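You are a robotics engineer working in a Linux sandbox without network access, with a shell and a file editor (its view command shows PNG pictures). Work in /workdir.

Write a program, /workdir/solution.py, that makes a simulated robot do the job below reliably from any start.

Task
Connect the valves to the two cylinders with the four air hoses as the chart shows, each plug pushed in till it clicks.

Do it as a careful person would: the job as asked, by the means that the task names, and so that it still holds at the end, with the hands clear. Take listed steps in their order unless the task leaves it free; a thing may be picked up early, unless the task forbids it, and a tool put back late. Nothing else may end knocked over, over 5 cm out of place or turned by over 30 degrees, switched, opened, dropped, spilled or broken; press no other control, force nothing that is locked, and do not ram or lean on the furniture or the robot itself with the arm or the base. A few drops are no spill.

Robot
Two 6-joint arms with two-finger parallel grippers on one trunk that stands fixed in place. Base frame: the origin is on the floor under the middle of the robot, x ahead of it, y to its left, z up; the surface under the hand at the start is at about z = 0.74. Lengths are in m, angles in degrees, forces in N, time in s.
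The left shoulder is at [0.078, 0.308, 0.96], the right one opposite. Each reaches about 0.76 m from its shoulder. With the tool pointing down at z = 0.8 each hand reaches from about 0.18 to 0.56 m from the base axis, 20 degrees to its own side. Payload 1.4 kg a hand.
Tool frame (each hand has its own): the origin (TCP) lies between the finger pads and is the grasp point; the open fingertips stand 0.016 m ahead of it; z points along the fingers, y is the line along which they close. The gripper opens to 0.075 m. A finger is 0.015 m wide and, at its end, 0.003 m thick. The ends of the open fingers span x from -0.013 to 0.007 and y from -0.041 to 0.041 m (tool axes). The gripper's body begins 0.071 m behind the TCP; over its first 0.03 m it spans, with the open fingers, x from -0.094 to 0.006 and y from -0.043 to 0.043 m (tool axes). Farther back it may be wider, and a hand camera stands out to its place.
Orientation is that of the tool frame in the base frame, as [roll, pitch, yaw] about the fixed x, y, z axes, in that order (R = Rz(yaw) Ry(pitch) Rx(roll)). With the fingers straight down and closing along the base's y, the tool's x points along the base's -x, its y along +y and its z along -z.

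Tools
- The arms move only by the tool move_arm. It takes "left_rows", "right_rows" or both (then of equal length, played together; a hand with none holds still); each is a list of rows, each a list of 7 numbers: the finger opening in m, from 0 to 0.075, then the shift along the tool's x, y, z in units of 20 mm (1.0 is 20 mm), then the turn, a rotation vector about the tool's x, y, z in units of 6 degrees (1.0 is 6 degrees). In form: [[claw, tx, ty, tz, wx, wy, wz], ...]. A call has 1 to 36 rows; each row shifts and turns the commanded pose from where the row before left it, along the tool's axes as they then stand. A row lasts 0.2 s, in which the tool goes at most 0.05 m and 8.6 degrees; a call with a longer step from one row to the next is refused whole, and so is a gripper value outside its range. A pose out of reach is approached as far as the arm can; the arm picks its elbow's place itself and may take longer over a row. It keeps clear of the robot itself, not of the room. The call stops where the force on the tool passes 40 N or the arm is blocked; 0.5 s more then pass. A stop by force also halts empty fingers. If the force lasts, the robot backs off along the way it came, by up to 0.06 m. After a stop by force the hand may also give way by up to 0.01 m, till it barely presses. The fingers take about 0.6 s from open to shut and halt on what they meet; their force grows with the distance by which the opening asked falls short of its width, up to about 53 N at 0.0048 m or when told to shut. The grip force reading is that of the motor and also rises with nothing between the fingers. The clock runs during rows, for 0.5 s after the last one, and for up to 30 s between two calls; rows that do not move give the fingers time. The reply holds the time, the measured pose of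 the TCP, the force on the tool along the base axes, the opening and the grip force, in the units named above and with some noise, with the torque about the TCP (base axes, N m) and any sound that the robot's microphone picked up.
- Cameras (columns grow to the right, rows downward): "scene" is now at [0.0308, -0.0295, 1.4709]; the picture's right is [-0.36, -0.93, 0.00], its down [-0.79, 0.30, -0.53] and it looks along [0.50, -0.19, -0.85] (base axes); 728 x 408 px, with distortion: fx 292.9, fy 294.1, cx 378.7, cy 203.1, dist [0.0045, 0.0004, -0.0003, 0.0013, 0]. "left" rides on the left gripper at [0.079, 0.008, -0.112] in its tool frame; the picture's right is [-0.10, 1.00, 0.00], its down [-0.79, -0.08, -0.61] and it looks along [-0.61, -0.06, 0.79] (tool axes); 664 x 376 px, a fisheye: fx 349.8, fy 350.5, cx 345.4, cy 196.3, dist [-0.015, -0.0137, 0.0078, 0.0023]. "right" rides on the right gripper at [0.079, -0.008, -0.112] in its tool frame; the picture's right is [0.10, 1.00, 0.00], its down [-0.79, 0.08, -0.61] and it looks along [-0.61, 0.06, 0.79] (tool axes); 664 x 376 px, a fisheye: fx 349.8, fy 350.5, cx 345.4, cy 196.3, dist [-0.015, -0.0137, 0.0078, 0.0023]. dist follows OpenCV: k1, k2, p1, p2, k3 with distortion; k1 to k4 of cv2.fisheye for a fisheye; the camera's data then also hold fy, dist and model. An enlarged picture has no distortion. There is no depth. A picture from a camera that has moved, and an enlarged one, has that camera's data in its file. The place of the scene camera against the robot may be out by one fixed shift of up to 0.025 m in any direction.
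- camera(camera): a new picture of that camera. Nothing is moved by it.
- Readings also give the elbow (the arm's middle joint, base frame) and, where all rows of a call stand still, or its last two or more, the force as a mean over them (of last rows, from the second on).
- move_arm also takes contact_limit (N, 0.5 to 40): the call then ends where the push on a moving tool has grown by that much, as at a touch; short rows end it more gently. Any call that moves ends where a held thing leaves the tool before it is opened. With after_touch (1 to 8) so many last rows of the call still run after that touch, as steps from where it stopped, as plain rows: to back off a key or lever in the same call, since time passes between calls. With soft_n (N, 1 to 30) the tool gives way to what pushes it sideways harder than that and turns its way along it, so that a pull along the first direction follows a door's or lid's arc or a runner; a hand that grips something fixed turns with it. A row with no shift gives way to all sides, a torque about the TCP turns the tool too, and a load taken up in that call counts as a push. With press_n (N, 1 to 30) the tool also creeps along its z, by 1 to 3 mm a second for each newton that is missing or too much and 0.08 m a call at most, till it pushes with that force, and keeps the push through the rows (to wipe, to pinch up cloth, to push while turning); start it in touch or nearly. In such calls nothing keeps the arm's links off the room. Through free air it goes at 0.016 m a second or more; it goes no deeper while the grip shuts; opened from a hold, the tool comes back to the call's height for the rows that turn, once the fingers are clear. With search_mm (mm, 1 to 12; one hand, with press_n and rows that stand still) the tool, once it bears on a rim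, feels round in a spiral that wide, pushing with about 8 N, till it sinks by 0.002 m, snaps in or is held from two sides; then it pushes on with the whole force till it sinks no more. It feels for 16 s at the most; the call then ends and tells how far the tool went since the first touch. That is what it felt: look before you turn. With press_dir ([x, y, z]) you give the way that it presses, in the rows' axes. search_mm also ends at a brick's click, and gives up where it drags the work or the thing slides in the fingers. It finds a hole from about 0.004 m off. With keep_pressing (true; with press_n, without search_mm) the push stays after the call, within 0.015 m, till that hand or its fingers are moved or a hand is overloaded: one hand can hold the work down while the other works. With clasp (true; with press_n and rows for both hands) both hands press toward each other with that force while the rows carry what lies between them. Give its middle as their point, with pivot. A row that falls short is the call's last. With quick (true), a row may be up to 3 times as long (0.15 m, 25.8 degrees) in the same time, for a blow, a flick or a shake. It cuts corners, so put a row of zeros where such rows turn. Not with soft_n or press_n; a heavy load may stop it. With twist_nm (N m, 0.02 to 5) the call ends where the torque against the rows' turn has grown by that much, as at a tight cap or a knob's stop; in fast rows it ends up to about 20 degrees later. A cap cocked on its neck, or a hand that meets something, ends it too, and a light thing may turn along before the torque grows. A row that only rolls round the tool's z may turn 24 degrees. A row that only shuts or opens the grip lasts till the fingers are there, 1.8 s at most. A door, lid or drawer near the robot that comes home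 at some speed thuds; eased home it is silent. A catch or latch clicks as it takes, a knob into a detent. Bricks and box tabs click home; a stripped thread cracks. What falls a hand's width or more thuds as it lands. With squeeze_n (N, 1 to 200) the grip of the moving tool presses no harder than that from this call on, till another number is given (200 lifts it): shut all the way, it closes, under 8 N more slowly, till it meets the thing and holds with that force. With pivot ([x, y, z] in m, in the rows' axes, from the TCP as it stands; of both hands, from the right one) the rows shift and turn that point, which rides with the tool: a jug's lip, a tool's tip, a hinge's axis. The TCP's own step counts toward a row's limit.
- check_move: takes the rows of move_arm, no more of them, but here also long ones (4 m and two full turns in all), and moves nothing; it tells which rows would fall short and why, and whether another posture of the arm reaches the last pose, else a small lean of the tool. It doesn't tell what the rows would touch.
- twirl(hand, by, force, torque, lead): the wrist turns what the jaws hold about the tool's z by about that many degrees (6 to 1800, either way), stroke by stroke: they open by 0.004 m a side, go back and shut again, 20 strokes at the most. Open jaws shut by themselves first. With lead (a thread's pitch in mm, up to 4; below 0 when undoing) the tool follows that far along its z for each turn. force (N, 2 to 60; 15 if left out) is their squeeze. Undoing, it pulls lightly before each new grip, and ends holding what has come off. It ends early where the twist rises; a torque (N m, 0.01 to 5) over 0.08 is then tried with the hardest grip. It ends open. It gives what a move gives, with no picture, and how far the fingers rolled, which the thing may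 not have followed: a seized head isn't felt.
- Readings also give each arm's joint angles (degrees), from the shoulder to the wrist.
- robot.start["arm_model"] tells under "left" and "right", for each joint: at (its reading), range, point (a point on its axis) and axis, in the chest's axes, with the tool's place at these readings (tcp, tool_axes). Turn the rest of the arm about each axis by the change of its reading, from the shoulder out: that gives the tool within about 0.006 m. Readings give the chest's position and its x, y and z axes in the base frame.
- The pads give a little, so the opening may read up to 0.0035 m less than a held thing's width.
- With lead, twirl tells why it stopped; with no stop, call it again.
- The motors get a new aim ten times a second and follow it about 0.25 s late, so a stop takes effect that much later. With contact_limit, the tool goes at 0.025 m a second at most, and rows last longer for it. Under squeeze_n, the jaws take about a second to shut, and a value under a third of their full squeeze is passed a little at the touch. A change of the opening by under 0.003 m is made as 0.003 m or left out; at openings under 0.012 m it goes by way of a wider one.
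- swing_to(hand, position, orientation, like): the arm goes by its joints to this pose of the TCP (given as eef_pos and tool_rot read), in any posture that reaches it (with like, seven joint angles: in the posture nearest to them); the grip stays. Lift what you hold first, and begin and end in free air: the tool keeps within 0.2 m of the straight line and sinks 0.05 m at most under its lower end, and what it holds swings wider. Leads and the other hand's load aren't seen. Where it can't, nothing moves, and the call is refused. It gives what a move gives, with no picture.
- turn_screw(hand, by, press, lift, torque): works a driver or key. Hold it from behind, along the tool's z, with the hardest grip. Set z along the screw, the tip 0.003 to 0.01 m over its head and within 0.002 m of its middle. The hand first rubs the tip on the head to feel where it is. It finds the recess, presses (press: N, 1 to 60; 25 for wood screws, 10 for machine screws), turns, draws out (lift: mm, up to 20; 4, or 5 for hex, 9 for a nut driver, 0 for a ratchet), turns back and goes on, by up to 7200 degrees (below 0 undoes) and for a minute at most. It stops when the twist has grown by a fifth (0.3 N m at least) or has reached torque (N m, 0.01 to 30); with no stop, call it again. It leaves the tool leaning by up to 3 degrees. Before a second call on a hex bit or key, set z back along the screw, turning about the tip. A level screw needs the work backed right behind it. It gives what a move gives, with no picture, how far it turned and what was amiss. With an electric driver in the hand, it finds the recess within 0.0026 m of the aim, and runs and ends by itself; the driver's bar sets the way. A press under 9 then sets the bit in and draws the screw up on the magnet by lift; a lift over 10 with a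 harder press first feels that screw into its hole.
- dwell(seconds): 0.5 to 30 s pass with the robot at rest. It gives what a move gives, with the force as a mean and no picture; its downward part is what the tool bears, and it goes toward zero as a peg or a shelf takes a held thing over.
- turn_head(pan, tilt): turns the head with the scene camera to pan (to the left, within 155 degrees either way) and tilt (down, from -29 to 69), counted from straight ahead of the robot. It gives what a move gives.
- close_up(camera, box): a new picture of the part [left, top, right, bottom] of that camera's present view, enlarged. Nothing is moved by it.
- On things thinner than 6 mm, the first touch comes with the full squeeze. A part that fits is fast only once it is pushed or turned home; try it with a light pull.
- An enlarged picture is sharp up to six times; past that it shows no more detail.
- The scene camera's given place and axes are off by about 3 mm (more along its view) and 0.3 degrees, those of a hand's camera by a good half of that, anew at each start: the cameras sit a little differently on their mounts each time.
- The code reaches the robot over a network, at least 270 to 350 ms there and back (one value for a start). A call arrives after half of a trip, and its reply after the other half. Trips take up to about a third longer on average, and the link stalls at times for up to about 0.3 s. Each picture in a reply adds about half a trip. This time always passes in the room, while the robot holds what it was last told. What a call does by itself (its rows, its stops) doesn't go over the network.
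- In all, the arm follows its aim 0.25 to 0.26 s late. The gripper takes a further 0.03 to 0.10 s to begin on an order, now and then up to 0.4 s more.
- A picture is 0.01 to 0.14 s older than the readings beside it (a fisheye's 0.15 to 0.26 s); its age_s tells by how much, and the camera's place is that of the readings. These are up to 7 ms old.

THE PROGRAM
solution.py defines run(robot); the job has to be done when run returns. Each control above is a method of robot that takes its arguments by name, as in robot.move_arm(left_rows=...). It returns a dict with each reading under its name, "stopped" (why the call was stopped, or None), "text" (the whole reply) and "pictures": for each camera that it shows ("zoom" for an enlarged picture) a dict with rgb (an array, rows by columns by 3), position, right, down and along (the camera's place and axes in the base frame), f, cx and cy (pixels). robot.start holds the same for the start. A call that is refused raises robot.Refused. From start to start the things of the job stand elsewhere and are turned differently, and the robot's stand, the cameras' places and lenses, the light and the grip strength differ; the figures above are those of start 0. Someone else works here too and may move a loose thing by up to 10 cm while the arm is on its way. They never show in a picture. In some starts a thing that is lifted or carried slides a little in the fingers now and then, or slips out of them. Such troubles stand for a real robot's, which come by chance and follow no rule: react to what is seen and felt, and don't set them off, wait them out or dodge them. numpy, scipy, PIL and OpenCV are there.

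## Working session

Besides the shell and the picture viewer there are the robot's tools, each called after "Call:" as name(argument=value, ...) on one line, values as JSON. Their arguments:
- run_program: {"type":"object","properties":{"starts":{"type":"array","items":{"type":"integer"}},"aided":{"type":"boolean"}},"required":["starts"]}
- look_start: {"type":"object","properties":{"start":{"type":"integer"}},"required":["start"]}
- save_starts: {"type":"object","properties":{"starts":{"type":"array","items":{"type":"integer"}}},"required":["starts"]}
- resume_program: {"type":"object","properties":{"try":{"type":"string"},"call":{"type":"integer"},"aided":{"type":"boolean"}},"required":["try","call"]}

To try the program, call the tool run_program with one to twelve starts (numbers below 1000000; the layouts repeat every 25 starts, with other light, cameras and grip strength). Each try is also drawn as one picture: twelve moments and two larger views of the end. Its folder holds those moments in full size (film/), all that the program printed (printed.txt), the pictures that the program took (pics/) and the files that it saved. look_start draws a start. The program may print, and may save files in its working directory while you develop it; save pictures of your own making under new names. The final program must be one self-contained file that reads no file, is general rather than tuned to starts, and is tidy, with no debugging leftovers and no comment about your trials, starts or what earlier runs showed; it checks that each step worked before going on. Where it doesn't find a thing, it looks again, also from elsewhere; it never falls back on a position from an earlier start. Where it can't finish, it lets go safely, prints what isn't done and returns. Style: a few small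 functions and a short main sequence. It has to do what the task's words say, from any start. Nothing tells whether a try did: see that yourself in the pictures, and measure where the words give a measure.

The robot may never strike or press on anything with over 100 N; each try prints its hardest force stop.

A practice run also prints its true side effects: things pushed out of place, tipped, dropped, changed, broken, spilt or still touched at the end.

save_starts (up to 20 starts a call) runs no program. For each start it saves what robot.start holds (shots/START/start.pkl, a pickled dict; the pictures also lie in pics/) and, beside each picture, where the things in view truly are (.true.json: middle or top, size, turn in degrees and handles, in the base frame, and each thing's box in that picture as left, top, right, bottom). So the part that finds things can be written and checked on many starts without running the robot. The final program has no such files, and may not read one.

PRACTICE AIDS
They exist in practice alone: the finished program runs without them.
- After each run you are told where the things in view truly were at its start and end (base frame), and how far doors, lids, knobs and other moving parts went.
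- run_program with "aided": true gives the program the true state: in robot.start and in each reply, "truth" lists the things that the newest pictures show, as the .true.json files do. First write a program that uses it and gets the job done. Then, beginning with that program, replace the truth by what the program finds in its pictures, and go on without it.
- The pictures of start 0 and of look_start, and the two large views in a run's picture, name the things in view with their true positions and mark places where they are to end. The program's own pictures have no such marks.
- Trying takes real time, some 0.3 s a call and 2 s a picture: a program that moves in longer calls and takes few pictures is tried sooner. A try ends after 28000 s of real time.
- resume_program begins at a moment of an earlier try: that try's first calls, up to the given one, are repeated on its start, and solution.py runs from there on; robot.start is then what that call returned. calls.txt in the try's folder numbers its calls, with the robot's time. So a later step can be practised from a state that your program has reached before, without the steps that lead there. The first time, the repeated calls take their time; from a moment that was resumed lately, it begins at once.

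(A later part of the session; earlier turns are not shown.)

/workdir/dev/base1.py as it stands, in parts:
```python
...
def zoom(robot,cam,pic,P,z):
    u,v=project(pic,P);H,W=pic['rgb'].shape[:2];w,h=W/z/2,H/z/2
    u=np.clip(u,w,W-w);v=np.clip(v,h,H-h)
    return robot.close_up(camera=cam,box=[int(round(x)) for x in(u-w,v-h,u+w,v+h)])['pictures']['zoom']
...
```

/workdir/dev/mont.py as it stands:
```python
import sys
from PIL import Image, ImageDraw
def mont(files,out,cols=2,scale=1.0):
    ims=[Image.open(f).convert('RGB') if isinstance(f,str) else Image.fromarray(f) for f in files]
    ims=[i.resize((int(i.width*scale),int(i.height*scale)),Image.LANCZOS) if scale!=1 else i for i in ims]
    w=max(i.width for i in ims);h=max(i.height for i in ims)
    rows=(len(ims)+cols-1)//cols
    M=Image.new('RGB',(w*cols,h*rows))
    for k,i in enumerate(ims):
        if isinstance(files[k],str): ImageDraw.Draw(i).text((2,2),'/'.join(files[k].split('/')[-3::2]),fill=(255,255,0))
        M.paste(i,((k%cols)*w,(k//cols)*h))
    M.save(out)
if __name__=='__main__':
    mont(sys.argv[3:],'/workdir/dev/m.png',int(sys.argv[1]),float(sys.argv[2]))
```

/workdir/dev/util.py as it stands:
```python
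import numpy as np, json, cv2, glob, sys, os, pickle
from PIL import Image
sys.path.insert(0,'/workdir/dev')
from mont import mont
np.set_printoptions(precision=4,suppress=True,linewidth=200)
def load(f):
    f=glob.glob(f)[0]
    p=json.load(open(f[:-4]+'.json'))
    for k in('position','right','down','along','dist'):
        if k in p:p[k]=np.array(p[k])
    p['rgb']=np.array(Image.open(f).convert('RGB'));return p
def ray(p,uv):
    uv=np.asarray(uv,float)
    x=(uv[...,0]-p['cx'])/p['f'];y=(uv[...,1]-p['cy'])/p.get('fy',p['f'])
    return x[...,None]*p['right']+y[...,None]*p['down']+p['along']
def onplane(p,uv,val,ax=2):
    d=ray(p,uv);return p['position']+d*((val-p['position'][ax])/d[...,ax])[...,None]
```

View /workdir/dev/m.png

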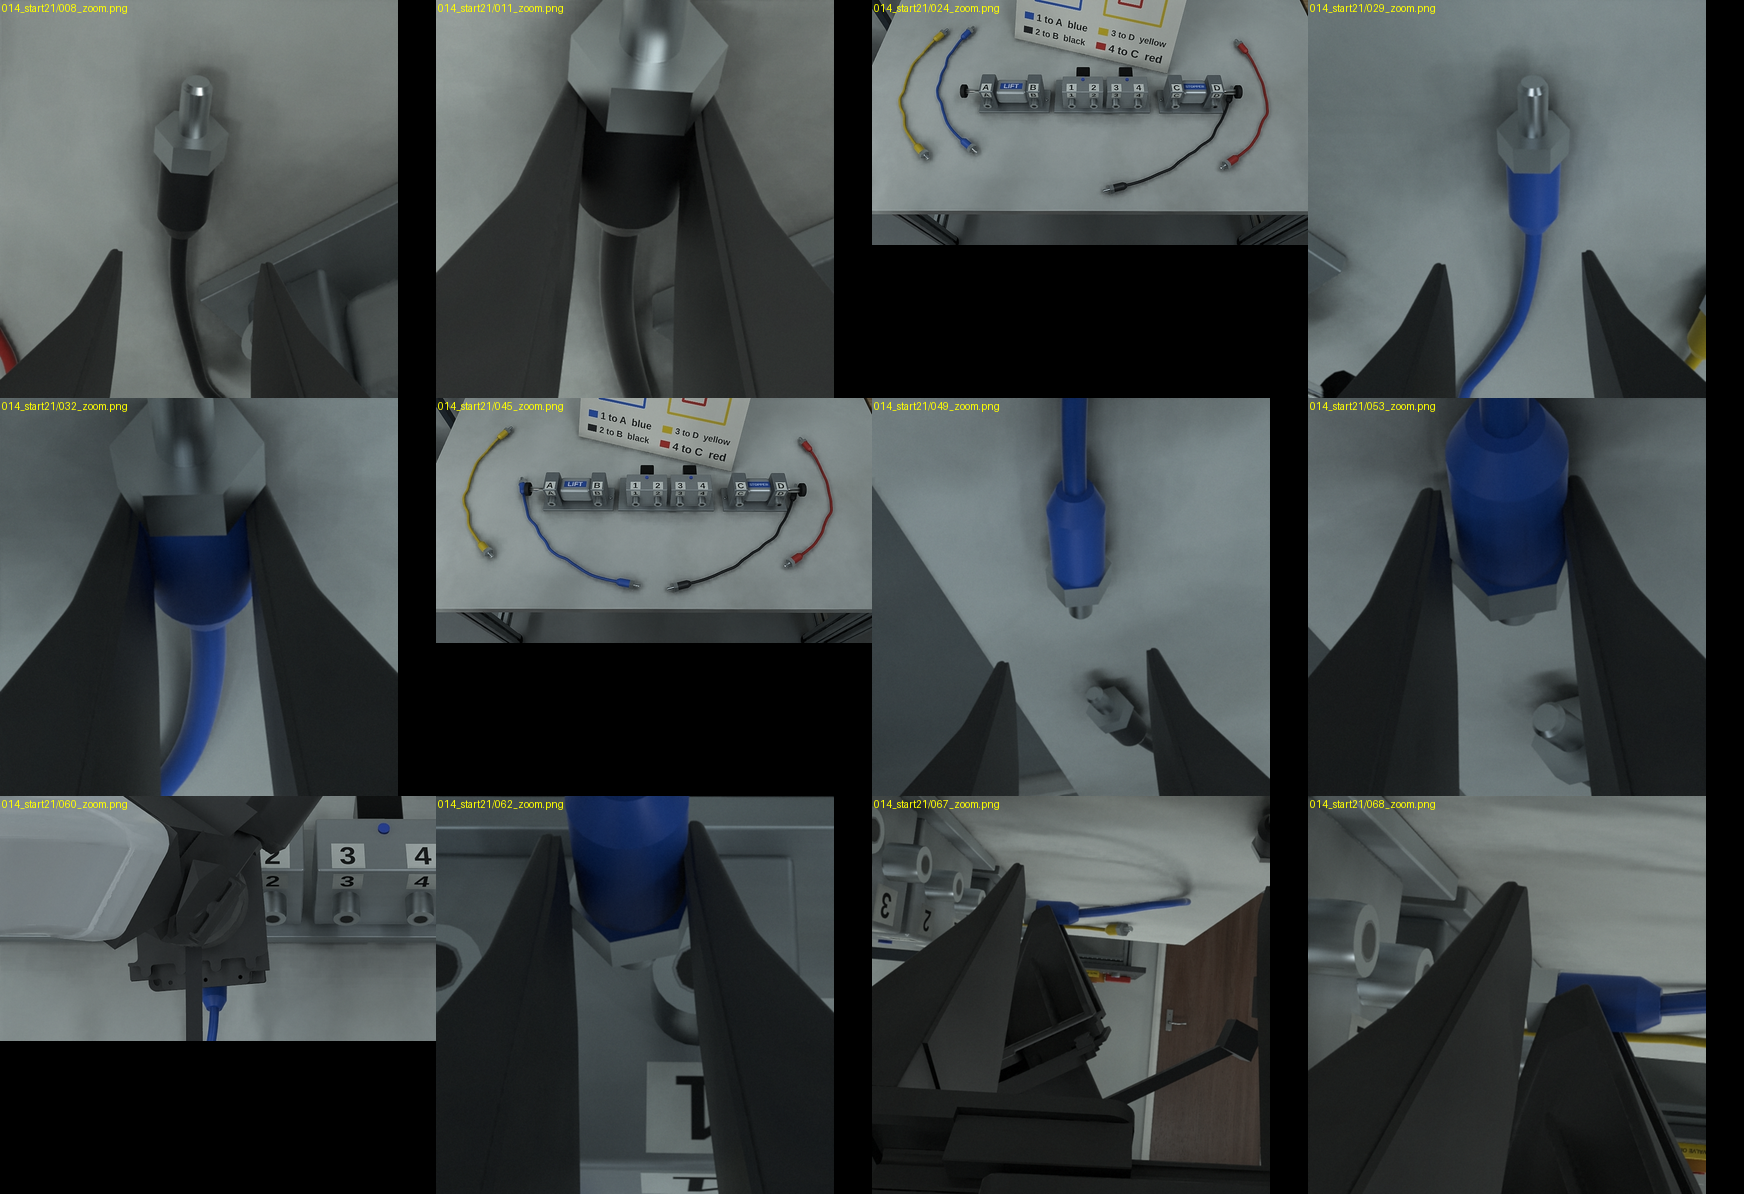

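```bash
cd /workdir
mkdir -p src; cat > src/a_geometry.py <<'E'
"""Connects the valves to the two cylinders with the four air hoses, as the chart shows.

The head camera reads the chart and maps the table. The hand cameras guide every grasp and
every insertion, by fitting the known shapes of plug and ports to their pictures.
Poses are 4 x 4 matrices; lengths are in m and angles in degrees.
"""
import itertools

import cv2
import numpy as np
from scipy import ndimage
from scipy.sparse import csgraph
from scipy.spatial import cKDTree, distance
from scipy.spatial.transform import Rotation

# The rig (cylinders and valves): origin on the table below the middle of the port faces,
# x into the ports, y to the left.
PORT_Y = {"A": 0.265, "B": 0.160, "1": 0.075, "2": 0.025,
          "3": -0.025, "4": -0.075, "C": -0.160, "D": -0.250}
PORT_Z, HOLE_R = 0.040, 0.0045
BLOCK_X, BLOCK_Z = 0.018, 0.076
FRONT_LABEL = (0.0095, 0.0525, 0.0715)      # half width, from z, to z
TOP_LABEL = (0.0115, 0.020, 0.037)          # half width, from x, to x
TABLE_Z = 0.74

# A plug: origin at the middle of its coloured body, x toward the tip.
BODY_R, BODY_X = 0.008, 0.0115
TAIL_R, TAIL_X = 0.0045, -0.0185
NUT_R, TIP_X = 0.0098, 0.0315
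LYING_Z = 0.0087


# ---------------------------------------------------------------- geometry

def frame(position=(0, 0, 0), yaw=0.0, pitch=0.0, roll=0.0):
    pose = np.eye(4)
    pose[:3, :3] = Rotation.from_euler("ZYX", [yaw, pitch, roll], degrees=True).as_matrix()
    pose[:3, 3] = position
    return pose


def angles(pose):
    return Rotation.from_matrix(pose[:3, :3]).as_euler("ZYX", degrees=True)


def apply(pose, points):
    return np.asarray(points) @ pose[:3, :3].T + pose[:3, 3]


def shifted(pose, by):
    return frame(by) @ pose


def nudged(pose, step):
    """The pose after a shift and a rotation vector (radians) along its own axes."""
    change = frame(step[:3])
    change[:3, :3] = cv2.Rodrigues(np.asarray(step[3:], float))[0]
    return pose @ change


def step_between(start, end):
    change = np.linalg.inv(start) @ end
    return np.r_[change[:3, 3], cv2.Rodrigues(change[:3, :3])[0].ravel()]


def wrap(angle):
    return (angle + 180) % 360 - 180


def grid(*axes):
    return np.stack(np.meshgrid(*axes, indexing="ij"), -1).reshape(-1, len(axes))


def span(reach, step):
    return np.arange(-round(reach / step), round(reach / step) + 1) * step


def ring(x, radius, count):
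    turn = np.linspace(0, 2 * np.pi, count, endpoint=False)
    return np.c_[np.full(count, x), radius * np.cos(turn), radius * np.sin(turn)]


E
cat > src/b_vision.py <<'E'
# ---------------------------------------------------------------- pictures

class View:
    """An enlarged picture, scaled so that the table is white, with its camera."""

    def __init__(self, picture):
        self.eye = np.array(picture["position"])
        self.axes = np.array([picture["right"], picture["down"], picture["along"]])
        self.f, self.centre = picture["f"], np.array([picture["cx"], picture["cy"]]) - 0.5
        rgb = cv2.GaussianBlur(picture["rgb"].astype(np.float32), (0, 0), 0.7) + 1
        least = rgb.min(2)
        self.rgb = rgb / np.median(rgb[least >= np.percentile(least, 70)], 0)
        self.grey = self.rgb.min(2)         # plugs of every colour are dark in it

    def project(self, points):
        seen = (points - self.eye) @ self.axes.T
        return self.f * seen[..., :2] / seen[..., 2:] + self.centre

    def on_level(self, pixels, z):
        rays = np.c_[(pixels - self.centre) / self.f, np.ones(len(pixels))] @ self.axes
        return self.eye + rays * (z - self.eye[2]) / rays[:, 2:]

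    def scale(self, point):
        """Pixels for each metre at this point."""
        return self.f / ((point - self.eye) @ self.axes[2])

    def mask(self, colour):
        red, green, blue = np.moveaxis(self.rgb + 0.03, 2, 0)
        if colour == "blue":
            return (blue > 1.6 * red) & (blue > 1.3 * green)
        if colour == "red":
            return (red > 1.7 * green) & (red > 1.7 * blue)
        if colour == "yellow":
            return (green > 1.5 * blue) & (red > green) & (red < 1.6 * green)
        top = self.rgb.max(2)
        return (top < 0.42) & (top + 0.03 < 1.45 * (self.grey + 0.03))


def sample(image, pixels, outside=np.nan):
    flat = pixels.reshape(-1, pixels.shape[-2], 2).astype(np.float32)
    values = cv2.remap(image.astype(np.float32), flat, None, cv2.INTER_LINEAR, borderValue=outside)
    return values.reshape(pixels.shape[:-1])


def best_match(view, image, pattern, poses, shifts):
    """The shifted pose at which the pattern (points, weights) fits best, and its score."""
    best = (None, -np.inf)
    for pose in poses:
        points, weights = pattern(pose)
        scores = sample(image, view.project(apply(pose, points) + shifts[:, None]), 0) @ weights
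        if scores.max() > best[1]:
            best = (shifted(pose, shifts[scores.argmax()]), scores.max())
    return best


def find_edges(view, pixels, normals, reach):
    """Along each normal, the offset and the strength of the best step from dark to light."""
    offsets = span(max(reach, 2.5), 0.5)
    lines = pixels[:, None] + offsets[:, None] * normals[:, None]
    along = normals[:, None, ::-1] * [1, -1]
    profile = np.mean([sample(view.grey, lines + k * along) for k in (-1.5, 0, 1.5)], 0)
    slope = np.nan_to_num(ndimage.gaussian_filter1d(profile, 2, axis=1, order=1, mode="nearest"))
    before, at, after = slope[:, :-2], slope[:, 1:-1], slope[:, 2:]
    peaks = np.where((at > before) & (at >= after), at, 0).clip(0)
    nearness = 1 - 0.6 * np.abs(offsets[1:-1]) / offsets[-1]
    pick = np.arange(len(pixels)), (np.sqrt(peaks) * nearness).argmax(1)
    fraction = 0.5 * (before - after)[pick] / np.minimum((before + after - 2 * at)[pick], -1e-9)
    strength = peaks[pick] / (np.nan_to_num(profile[:, 1:-1][pick]) + 0.15)
    return offsets[1:-1][pick[1]] + 0.5 * fraction.clip(-1, 1), (strength / 0.015 - 0.4).clip(0, 1)


def fit_outline(view, outline, pose, doubt, reaches, prior=None):
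    """Fits a pose so that the outline lies on the picture's edges; also counts the hits.

    doubt is how far the prior may be off along and about its own axes (m, degrees).
    """
    prior = pose if prior is None else prior
    pull = np.diag(np.r_[doubt[:3], np.radians(doubt[3:])] ** -2.0)
    scale = view.scale(pose[:3, 3])
    for reach in reaches:
        points, normals = outline(view, pose)

        def across(p):
            return (view.project(apply(p, points)) * normals).sum(1)

        offsets, strength = find_edges(view, view.project(apply(pose, points)), normals,
                                       reach * scale)
        edges, spread = across(pose) + offsets, max(0.7, 0.25 * reach * scale)
        for _ in range(4):
            miss = edges - across(pose)
            slopes = np.array([across(nudged(pose, 1e-5 * e)) - across(pose)
                               for e in np.eye(6)]) / 1e-5
            weighted = slopes * strength / (1 + (miss / spread) ** 2) / (2 * spread) ** 2
            pose = nudged(pose, np.linalg.solve(weighted @ slopes.T + pull,
                                                weighted @ miss + pull @ step_between(pose, prior)))
    return pose, (strength * np.exp(-0.5 * (miss / spread) ** 2)).sum()


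def along_contour(view, pose, corners, spacing):
    """Points along a closed convex contour, with their outward normals in the picture."""
    pixels = view.project(apply(pose, corners))
    sides = np.roll(pixels, -1, 0) - pixels
    lengths = np.linalg.norm(sides, axis=1) + 1e-9
    normals = sides[:, ::-1] * [1, -1] / lengths[:, None]
    normals *= np.sign(cv2.contourArea(pixels.astype(np.float32), True))
    step = spacing * view.scale(apply(pose, corners[0]))
    places = np.interp(np.arange(step / 2, lengths.sum(), step), np.r_[0, lengths.cumsum()],
                       np.arange(len(corners) + 1))
    side, share = places.astype(int), (places % 1)[:, None]
    return corners[side] * (1 - share) + np.roll(corners, -1, 0)[side] * share, normals[side]


# ---------------------------------------------------------------- seeing the rig

def rig_outline(origin):
    """The edges of the holes and labels, for a frame with this origin in the rig's."""
    def outline(view, pose):
        (w1, z0, z1), (w2, x0, x1) = FRONT_LABEL, TOP_LABEL
        shapes = [(ring(0, HOLE_R, 24) + [0, 0, PORT_Z], 0.0008, 1),
                  ([(BLOCK_X, -w1, z0), (BLOCK_X, w1, z0), (BLOCK_X, w1, z1), (BLOCK_X, -w1, z1)],
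                   0.0015, -1),
                  ([(x0, -w2, BLOCK_Z), (x0, w2, BLOCK_Z), (x1, w2, BLOCK_Z), (x1, -w2, BLOCK_Z)],
                   0.0015, -1)]
        points, normals = [], []
        for y, (corners, spacing, light) in itertools.product(PORT_Y.values(), shapes):
            p, n = along_contour(view, pose, np.add(corners, [0, y, 0]) - origin, spacing)
            points.append(p)
            normals.append(light * n)
        return np.vstack(points), np.vstack(normals)
    return outline


def find_rig(view):
    """The rig's pose as the head camera sees it, from the row of white labels on its top."""
    width, x0, x1 = TOP_LABEL
    size = 2 * int(0.004 * view.scale(np.array([0.5, 0, TABLE_Z]))) + 1
    plain = cv2.morphologyEx(view.grey, cv2.MORPH_CLOSE, np.ones((size, size)))
    lettered = cv2.GaussianBlur((plain - view.grey) * plain.clip(0, 1), (0, 0), size / 2)
    labels = np.array([((x0 + x1) / 2, y, BLOCK_Z) for y in PORT_Y.values()])
    around = np.array([(0, 0, 0), (0, 2 * width, 0), (0, -2 * width, 0), (x1 - x0, 0, 0)])
    pattern = (labels[:, None] + around).reshape(-1, 3), np.tile([3, -1, -1, -1], len(labels))
    poses = [frame((0.5, 0, TABLE_Z + z), yaw) for yaw, z in grid(span(15, 1.5), span(0.02, 0.02))]
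    rig, _ = best_match(view, lettered, lambda _: pattern, poses,
                        grid(span(0.12, 0.004), span(0.22, 0.004), [0]))
    ray = (rig[:3, 3] - view.eye) / (rig[2, 3] - view.eye[2])
    poses = [shifted(rig, z * ray) @ frame(yaw=yaw) for yaw, z in grid(span(1.5, 0.3), span(0.02, 0.004))]
    rig, _ = best_match(view, lettered, lambda _: pattern, poses,
                        grid(span(0.006, 0.001), span(0.006, 0.001), [0]))
    return fit_outline(view, rig_outline(np.zeros(3)), rig, (0.01, 0.01, 0.02, 0.01, 0.01, 2),
                       (0.004, 0.003, 0.002))


# ---------------------------------------------------------------- seeing a plug

def plug_outline(view, pose):
    """The edge of a plug's coloured part: its body, and its image in the back of the nut."""
    rings = np.vstack([ring(TAIL_X, TAIL_R, 32), ring(-BODY_X, BODY_R, 48), ring(BODY_X, BODY_R, 48)])
    hull = cv2.convexHull(view.project(apply(pose, rings)).astype(np.float32), returnPoints=False)
    points, normals = along_contour(view, pose, rings[hull.ravel()], 0.0006)
    eye = apply(np.linalg.inv(pose), view.eye)
    toward = np.r_[0, eye[1:]] / np.linalg.norm(eye[1:])
    sideways = np.cross([1, 0, 0], toward)
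    hidden_from = BODY_X - 0.001 - 0.005 * abs(eye[0]) / np.linalg.norm(eye[1:])
    keep = (points[:, 0] < hidden_from) & (np.abs(points @ sideways) > TAIL_R)
    nut, nut_normals = along_contour(view, pose, ring(BODY_X, NUT_R, 6), 0.0004)
    nut_keep = (nut @ toward > 0) & (np.abs(nut @ sideways) < 0.7 * BODY_R)
    ahead = np.diff(view.project(apply(pose, [(0, 0, 0), (BODY_X, 0, 0)])), axis=0)
    nut_normals *= np.sign(nut_normals @ ahead.T)
    return np.vstack([points[keep], nut[nut_keep]]), np.vstack([normals[keep], nut_normals[nut_keep]])


def plug_pattern(view, pose):
    """Points that show a plug's colour (weight above 0) and points round it that don't."""
    eye = apply(np.linalg.inv(pose), view.eye)
    toward = np.r_[0, eye[1:]] / np.linalg.norm(eye[1:])
    axes = np.array([(1, 0, 0), np.cross([1, 0, 0], toward), toward]) / 1000
    parts = [(grid([-11, -7, -3, 1, 5], [-6, 6], [0]), 0.5), (grid([-8, 0, 4, 8], [-3, 3], [8]), 0.3),
             (grid([-27, -23, -19], [0], [0]), 0.2), (grid([-12, -6, 0], [-11, 11], [0]), -0.4),
             (grid([-27, -23], [-8, 8], [-2]), -0.3), (grid([15, 18], [-4, 0, 4], [9]), -0.6)]
    return (np.vstack([p for p, _ in parts]) @ axes,
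            np.concatenate([np.full(len(p), w / len(p)) for p, w in parts]))


def fit_plug(view, pose, doubt, prior=None):
    """Refines a plug's pose; how far its nut is rolled is found on the way and dropped."""
    prior = pose if prior is None else prior
    fits = []
    for roll in (-20, 0, 20):
        turn = frame(roll=roll)
        fits.append(fit_outline(view, plug_outline, pose @ turn, (*doubt[:3], 20, *doubt[3:]),
                                (0.003, 0.002, 0.001, 0.0006, 0.0004), prior @ turn))
    pose, hits = max(fits, key=lambda fit: fit[1])
    return pose, hits / len(plug_outline(view, pose)[0])


E
cat > dev/t1.py <<'E'
from util import *
import time
exec(open('/workdir/src/a_geometry.py').read());exec(open('/workdir/src/b_vision.py').read())
for d in sorted(glob.glob('/workdir/runs/00[89]_*')):
    f=sorted(glob.glob(d+'/pics/*zoom.png'));v=View(load(f[0]));t=time.time()
    rig,h=find_rig(v)
    print(d[-7:],rig[:3,3],angles(rig).round(2),round(h),round(time.time()-t,1))
E
cd dev; python3 t1.py
```

```text
_start0 [ 0.464  -0.0788  0.7487] [-0.24 -0.    0.  ] 521 0.7
_start1 [ 0.4848 -0.0367  0.7442] [-0.06 -0.    0.  ] 511 0.7
start10 [0.4914 0.051  0.7495] [ 0.03 -0.   -0.  ] 521 0.7
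start11 [ 0.4663 -0.0907  0.7464] [-0.01 -0.   -0.  ] 520 0.7
_start2 [ 0.459  -0.0836  0.7542] [ 0.06 -0.   -0.  ] 485 0.7
_start3 [ 0.4791 -0.0501  0.7467] [ 0.02 -0.    0.  ] 521 0.7
_start4 [ 0.4637 -0.0334  0.7429] [ 0.05 -0.   -0.  ] 498 0.7
_start5 [0.4647 0.0428 0.7412] [ 0.1 -0.  -0. ] 499 0.7
_start6 [ 0.4807 -0.0297  0.7461] [ 0.18 -0.   -0.  ] 529 0.7
_start7 [ 0.4874 -0.0831  0.7463] [ 0.46 -0.   -0.  ] 494 0.7
_start8 [0.4862 0.0067 0.7478] [-0.25 -0.    0.  ] 525 0.7
_start9 [0.4685 0.0515 0.7424] [ 0.06 -0.   -0.  ] 501 0.6
start12 [ 0.4694 -0.0336  0.7409] [-0.01 -0.   -0.  ] 542 0.6
start13 [ 0.4618 -0.0454  0.7509] [-0.25 -0.    0.  ] 514 0.6
start14 [ 0.4927 -0.0358  0.7535] [ 0.17 -0.    0.  ] 520 0.6
start15 [ 0.4827 -0.0564  0.7464] [ 0.29 -0.   -0.  ] 504 0.6
start16 [0.4922 0.0113 0.7475] [ 0.15 -0.   -0.  ] 522 0.6
start17 [ 0.4921 -0.0407  0.7453] [ 0.28 -0.   -0.  ] 515 0.6
start18 [ 0.4645 -0.0359  0.7517] [-0.01 -0.   -0.  ] 505 0.6
start19 [ 0.4662 -0.0401  0.7469] [-0.17 -0.   -0.  ] 501 0.6
start20 [ 0.4878 -0.0264  0.7447] [-0.15 -0.    0.  ] 525 0.6
start22 [ 0.4781 -0.0543  0.7498] [-0.06 -0.    0.  ] 525 0.6
start23 [0.4656 0.0527 0.7417] [ 0.15 -0.    0.  ] 506 0.6
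start24 [ 0.4672 -0.0381  0.749 ] [-0.18 -0.    0.  ] 519 0.5
```

```bash
cd /workdir && ls && ls dev src runs && cat src/a_geometry.py src/b_vision.py
```

```text
dev
pics
runs
shots
solution.py
src
start0
dev:
base0.py
base1.py
kin.py
m.png
m0.png
m1.png
m2.png
m3.png
mont.py
t1.py
util.py

runs:
003_start21
004_start0
005_start0
006_start0
007_start0
008_start0
008_start1
008_start10
008_start11
008_start2
008_start3
008_start4
008_start5
008_start6
008_start7
008_start8
008_start9
009_start12
009_start13
009_start14
009_start15
009_start16
009_start17
009_start18
009_start19
009_start20
009_start22
009_start23
009_start24
010_start0
011_start0
012_start0
013_start0
014_start21

src:
a_geometry.py
b_vision.py
"""Connects the valves to the two cylinders with the four air hoses, as the chart shows.

The head camera reads the chart and maps the table. The hand cameras guide every grasp and
every insertion, by fitting the known shapes of plug and ports to their pictures.
Poses are 4 x 4 matrices; lengths are in m and angles in degrees.
"""
import itertools

import cv2
import numpy as np
from scipy import ndimage
from scipy.sparse import csgraph
from scipy.spatial import cKDTree, distance
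from scipy.spatial.transform import Rotation

# The rig (cylinders and valves): origin on the table below the middle of the port faces,
# x into the ports, y to the left.
PORT_Y = {"A": 0.265, "B": 0.160, "1": 0.075, "2": 0.025,
          "3": -0.025, "4": -0.075, "C": -0.160, "D": -0.250}
PORT_Z, HOLE_R = 0.040, 0.0045
BLOCK_X, BLOCK_Z = 0.018, 0.076
FRONT_LABEL = (0.0095, 0.0525, 0.0715)      # half width, from z, to z
TOP_LABEL = (0.0115, 0.020, 0.037)          # half width, from x, to x
TABLE_Z = 0.74

# A plug: origin at the middle of its coloured body, x toward the tip.
BODY_R, BODY_X = 0.008, 0.0115
TAIL_R, TAIL_X = 0.0045, -0.0185
NUT_R, TIP_X = 0.0098, 0.0315
LYING_Z = 0.0087


# ---------------------------------------------------------------- geometry

def frame(position=(0, 0, 0), yaw=0.0, pitch=0.0, roll=0.0):
    pose = np.eye(4)
    pose[:3, :3] = Rotation.from_euler("ZYX", [yaw, pitch, roll], degrees=True).as_matrix()
    pose[:3, 3] = position
    return pose


def angles(pose):
    return Rotation.from_matrix(pose[:3, :3]).as_euler("ZYX", degrees=True)


def apply(pose, points):
    return np.asarray(points) @ pose[:3, :3].T + pose[:3, 3]


def shifted(pose, by):
    return frame(by) @ pose


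def nudged(pose, step):
    """The pose after a shift and a rotation vector (radians) along its own axes."""
    change = frame(step[:3])
    change[:3, :3] = cv2.Rodrigues(np.asarray(step[3:], float))[0]
    return pose @ change


def step_between(start, end):
    change = np.linalg.inv(start) @ end
    return np.r_[change[:3, 3], cv2.Rodrigues(change[:3, :3])[0].ravel()]


def wrap(angle):
    return (angle + 180) % 360 - 180


def grid(*axes):
    return np.stack(np.meshgrid(*axes, indexing="ij"), -1).reshape(-1, len(axes))


def span(reach, step):
    return np.arange(-round(reach / step), round(reach / step) + 1) * step


def ring(x, radius, count):
    turn = np.linspace(0, 2 * np.pi, count, endpoint=False)
    return np.c_[np.full(count, x), radius * np.cos(turn), radius * np.sin(turn)]


# ---------------------------------------------------------------- pictures

class View:
    """An enlarged picture, scaled so that the table is white, with its camera."""

    def __init__(self, picture):
        self.eye = np.array(picture["position"])
        self.axes = np.array([picture["right"], picture["down"], picture["along"]])
        self.f, self.centre = picture["f"], np.array([picture["cx"], picture["cy"]]) - 0.5
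        rgb = cv2.GaussianBlur(picture["rgb"].astype(np.float32), (0, 0), 0.7) + 1
        least = rgb.min(2)
        self.rgb = rgb / np.median(rgb[least >= np.percentile(least, 70)], 0)
        self.grey = self.rgb.min(2)         # plugs of every colour are dark in it

    def project(self, points):
        seen = (points - self.eye) @ self.axes.T
        return self.f * seen[..., :2] / seen[..., 2:] + self.centre

    def on_level(self, pixels, z):
        rays = np.c_[(pixels - self.centre) / self.f, np.ones(len(pixels))] @ self.axes
        return self.eye + rays * (z - self.eye[2]) / rays[:, 2:]

    def scale(self, point):
        """Pixels for each metre at this point."""
        return self.f / ((point - self.eye) @ self.axes[2])

    def mask(self, colour):
        red, green, blue = np.moveaxis(self.rgb + 0.03, 2, 0)
        if colour == "blue":
            return (blue > 1.6 * red) & (blue > 1.3 * green)
        if colour == "red":
            return (red > 1.7 * green) & (red > 1.7 * blue)
        if colour == "yellow":
            return (green > 1.5 * blue) & (red > green) & (red < 1.6 * green)
        top = self.rgb.max(2)
        return (top < 0.42) & (top + 0.03 < 1.45 * (self.grey + 0.03))


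def sample(image, pixels, outside=np.nan):
    flat = pixels.reshape(-1, pixels.shape[-2], 2).astype(np.float32)
    values = cv2.remap(image.astype(np.float32), flat, None, cv2.INTER_LINEAR, borderValue=outside)
    return values.reshape(pixels.shape[:-1])


def best_match(view, image, pattern, poses, shifts):
    """The shifted pose at which the pattern (points, weights) fits best, and its score."""
    best = (None, -np.inf)
    for pose in poses:
        points, weights = pattern(pose)
        scores = sample(image, view.project(apply(pose, points) + shifts[:, None]), 0) @ weights
        if scores.max() > best[1]:
            best = (shifted(pose, shifts[scores.argmax()]), scores.max())
    return best


def find_edges(view, pixels, normals, reach):
    """Along each normal, the offset and the strength of the best step from dark to light."""
    offsets = span(max(reach, 2.5), 0.5)
    lines = pixels[:, None] + offsets[:, None] * normals[:, None]
    along = normals[:, None, ::-1] * [1, -1]
    profile = np.mean([sample(view.grey, lines + k * along) for k in (-1.5, 0, 1.5)], 0)
    slope = np.nan_to_num(ndimage.gaussian_filter1d(profile, 2, axis=1, order=1, mode="nearest"))
    before, at, after = slope[:, :-2], slope[:, 1:-1], slope[:, 2:]
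    peaks = np.where((at > before) & (at >= after), at, 0).clip(0)
    nearness = 1 - 0.6 * np.abs(offsets[1:-1]) / offsets[-1]
    pick = np.arange(len(pixels)), (np.sqrt(peaks) * nearness).argmax(1)
    fraction = 0.5 * (before - after)[pick] / np.minimum((before + after - 2 * at)[pick], -1e-9)
    strength = peaks[pick] / (np.nan_to_num(profile[:, 1:-1][pick]) + 0.15)
    return offsets[1:-1][pick[1]] + 0.5 * fraction.clip(-1, 1), (strength / 0.015 - 0.4).clip(0, 1)


def fit_outline(view, outline, pose, doubt, reaches, prior=None):
    """Fits a pose so that the outline lies on the picture's edges; also counts the hits.

    doubt is how far the prior may be off along and about its own axes (m, degrees).
    """
    prior = pose if prior is None else prior
    pull = np.diag(np.r_[doubt[:3], np.radians(doubt[3:])] ** -2.0)
    scale = view.scale(pose[:3, 3])
    for reach in reaches:
        points, normals = outline(view, pose)

        def across(p):
            return (view.project(apply(p, points)) * normals).sum(1)

        offsets, strength = find_edges(view, view.project(apply(pose, points)), normals,
                                       reach * scale)
        edges, spread = across(pose) + offsets, max(0.7, 0.25 * reach * scale)
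        for _ in range(4):
            miss = edges - across(pose)
            slopes = np.array([across(nudged(pose, 1e-5 * e)) - across(pose)
                               for e in np.eye(6)]) / 1e-5
            weighted = slopes * strength / (1 + (miss / spread) ** 2) / (2 * spread) ** 2
            pose = nudged(pose, np.linalg.solve(weighted @ slopes.T + pull,
                                                weighted @ miss + pull @ step_between(pose, prior)))
    return pose, (strength * np.exp(-0.5 * (miss / spread) ** 2)).sum()


def along_contour(view, pose, corners, spacing):
    """Points along a closed convex contour, with their outward normals in the picture."""
    pixels = view.project(apply(pose, corners))
    sides = np.roll(pixels, -1, 0) - pixels
    lengths = np.linalg.norm(sides, axis=1) + 1e-9
    normals = sides[:, ::-1] * [1, -1] / lengths[:, None]
    normals *= np.sign(cv2.contourArea(pixels.astype(np.float32), True))
    step = spacing * view.scale(apply(pose, corners[0]))
    places = np.interp(np.arange(step / 2, lengths.sum(), step), np.r_[0, lengths.cumsum()],
                       np.arange(len(corners) + 1))
    side, share = places.astype(int), (places % 1)[:, None]
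    return corners[side] * (1 - share) + np.roll(corners, -1, 0)[side] * share, normals[side]


# ---------------------------------------------------------------- seeing the rig

def rig_outline(origin):
    """The edges of the holes and labels, for a frame with this origin in the rig's."""
    def outline(view, pose):
        (w1, z0, z1), (w2, x0, x1) = FRONT_LABEL, TOP_LABEL
        shapes = [(ring(0, HOLE_R, 24) + [0, 0, PORT_Z], 0.0008, 1),
                  ([(BLOCK_X, -w1, z0), (BLOCK_X, w1, z0), (BLOCK_X, w1, z1), (BLOCK_X, -w1, z1)],
                   0.0015, -1),
                  ([(x0, -w2, BLOCK_Z), (x0, w2, BLOCK_Z), (x1, w2, BLOCK_Z), (x1, -w2, BLOCK_Z)],
                   0.0015, -1)]
        points, normals = [], []
        for y, (corners, spacing, light) in itertools.product(PORT_Y.values(), shapes):
            p, n = along_contour(view, pose, np.add(corners, [0, y, 0]) - origin, spacing)
            points.append(p)
            normals.append(light * n)
        return np.vstack(points), np.vstack(normals)
    return outline


def find_rig(view):
    """The rig's pose as the head camera sees it, from the row of white labels on its top."""
    width, x0, x1 = TOP_LABEL
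    size = 2 * int(0.004 * view.scale(np.array([0.5, 0, TABLE_Z]))) + 1
    plain = cv2.morphologyEx(view.grey, cv2.MORPH_CLOSE, np.ones((size, size)))
    lettered = cv2.GaussianBlur((plain - view.grey) * plain.clip(0, 1), (0, 0), size / 2)
    labels = np.array([((x0 + x1) / 2, y, BLOCK_Z) for y in PORT_Y.values()])
    around = np.array([(0, 0, 0), (0, 2 * width, 0), (0, -2 * width, 0), (x1 - x0, 0, 0)])
    pattern = (labels[:, None] + around).reshape(-1, 3), np.tile([3, -1, -1, -1], len(labels))
    poses = [frame((0.5, 0, TABLE_Z + z), yaw) for yaw, z in grid(span(15, 1.5), span(0.02, 0.02))]
    rig, _ = best_match(view, lettered, lambda _: pattern, poses,
                        grid(span(0.12, 0.004), span(0.22, 0.004), [0]))
    ray = (rig[:3, 3] - view.eye) / (rig[2, 3] - view.eye[2])
    poses = [shifted(rig, z * ray) @ frame(yaw=yaw) for yaw, z in grid(span(1.5, 0.3), span(0.02, 0.004))]
    rig, _ = best_match(view, lettered, lambda _: pattern, poses,
                        grid(span(0.006, 0.001), span(0.006, 0.001), [0]))
    return fit_outline(view, rig_outline(np.zeros(3)), rig, (0.01, 0.01, 0.02, 0.01, 0.01, 2),
                       (0.004, 0.003, 0.002))


# ---------------------------------------------------------------- seeing a plug

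def plug_outline(view, pose):
    """The edge of a plug's coloured part: its body, and its image in the back of the nut."""
    rings = np.vstack([ring(TAIL_X, TAIL_R, 32), ring(-BODY_X, BODY_R, 48), ring(BODY_X, BODY_R, 48)])
    hull = cv2.convexHull(view.project(apply(pose, rings)).astype(np.float32), returnPoints=False)
    points, normals = along_contour(view, pose, rings[hull.ravel()], 0.0006)
    eye = apply(np.linalg.inv(pose), view.eye)
    toward = np.r_[0, eye[1:]] / np.linalg.norm(eye[1:])
    sideways = np.cross([1, 0, 0], toward)
    hidden_from = BODY_X - 0.001 - 0.005 * abs(eye[0]) / np.linalg.norm(eye[1:])
    keep = (points[:, 0] < hidden_from) & (np.abs(points @ sideways) > TAIL_R)
    nut, nut_normals = along_contour(view, pose, ring(BODY_X, NUT_R, 6), 0.0004)
    nut_keep = (nut @ toward > 0) & (np.abs(nut @ sideways) < 0.7 * BODY_R)
    ahead = np.diff(view.project(apply(pose, [(0, 0, 0), (BODY_X, 0, 0)])), axis=0)
    nut_normals *= np.sign(nut_normals @ ahead.T)
    return np.vstack([points[keep], nut[nut_keep]]), np.vstack([normals[keep], nut_normals[nut_keep]])


def plug_pattern(view, pose):
    """Points that show a plug's colour (weight above 0) and points round it that don't."""
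    eye = apply(np.linalg.inv(pose), view.eye)
    toward = np.r_[0, eye[1:]] / np.linalg.norm(eye[1:])
    axes = np.array([(1, 0, 0), np.cross([1, 0, 0], toward), toward]) / 1000
    parts = [(grid([-11, -7, -3, 1, 5], [-6, 6], [0]), 0.5), (grid([-8, 0, 4, 8], [-3, 3], [8]), 0.3),
             (grid([-27, -23, -19], [0], [0]), 0.2), (grid([-12, -6, 0], [-11, 11], [0]), -0.4),
             (grid([-27, -23], [-8, 8], [-2]), -0.3), (grid([15, 18], [-4, 0, 4], [9]), -0.6)]
    return (np.vstack([p for p, _ in parts]) @ axes,
            np.concatenate([np.full(len(p), w / len(p)) for p, w in parts]))


def fit_plug(view, pose, doubt, prior=None):
    """Refines a plug's pose; how far its nut is rolled is found on the way and dropped."""
    prior = pose if prior is None else prior
    fits = []
    for roll in (-20, 0, 20):
        turn = frame(roll=roll)
        fits.append(fit_outline(view, plug_outline, pose @ turn, (*doubt[:3], 20, *doubt[3:]),
                                (0.003, 0.002, 0.001, 0.0006, 0.0004), prior @ turn))
    pose, hits = max(fits, key=lambda fit: fit[1])
    return pose, hits / len(plug_outline(view, pose)[0])
```

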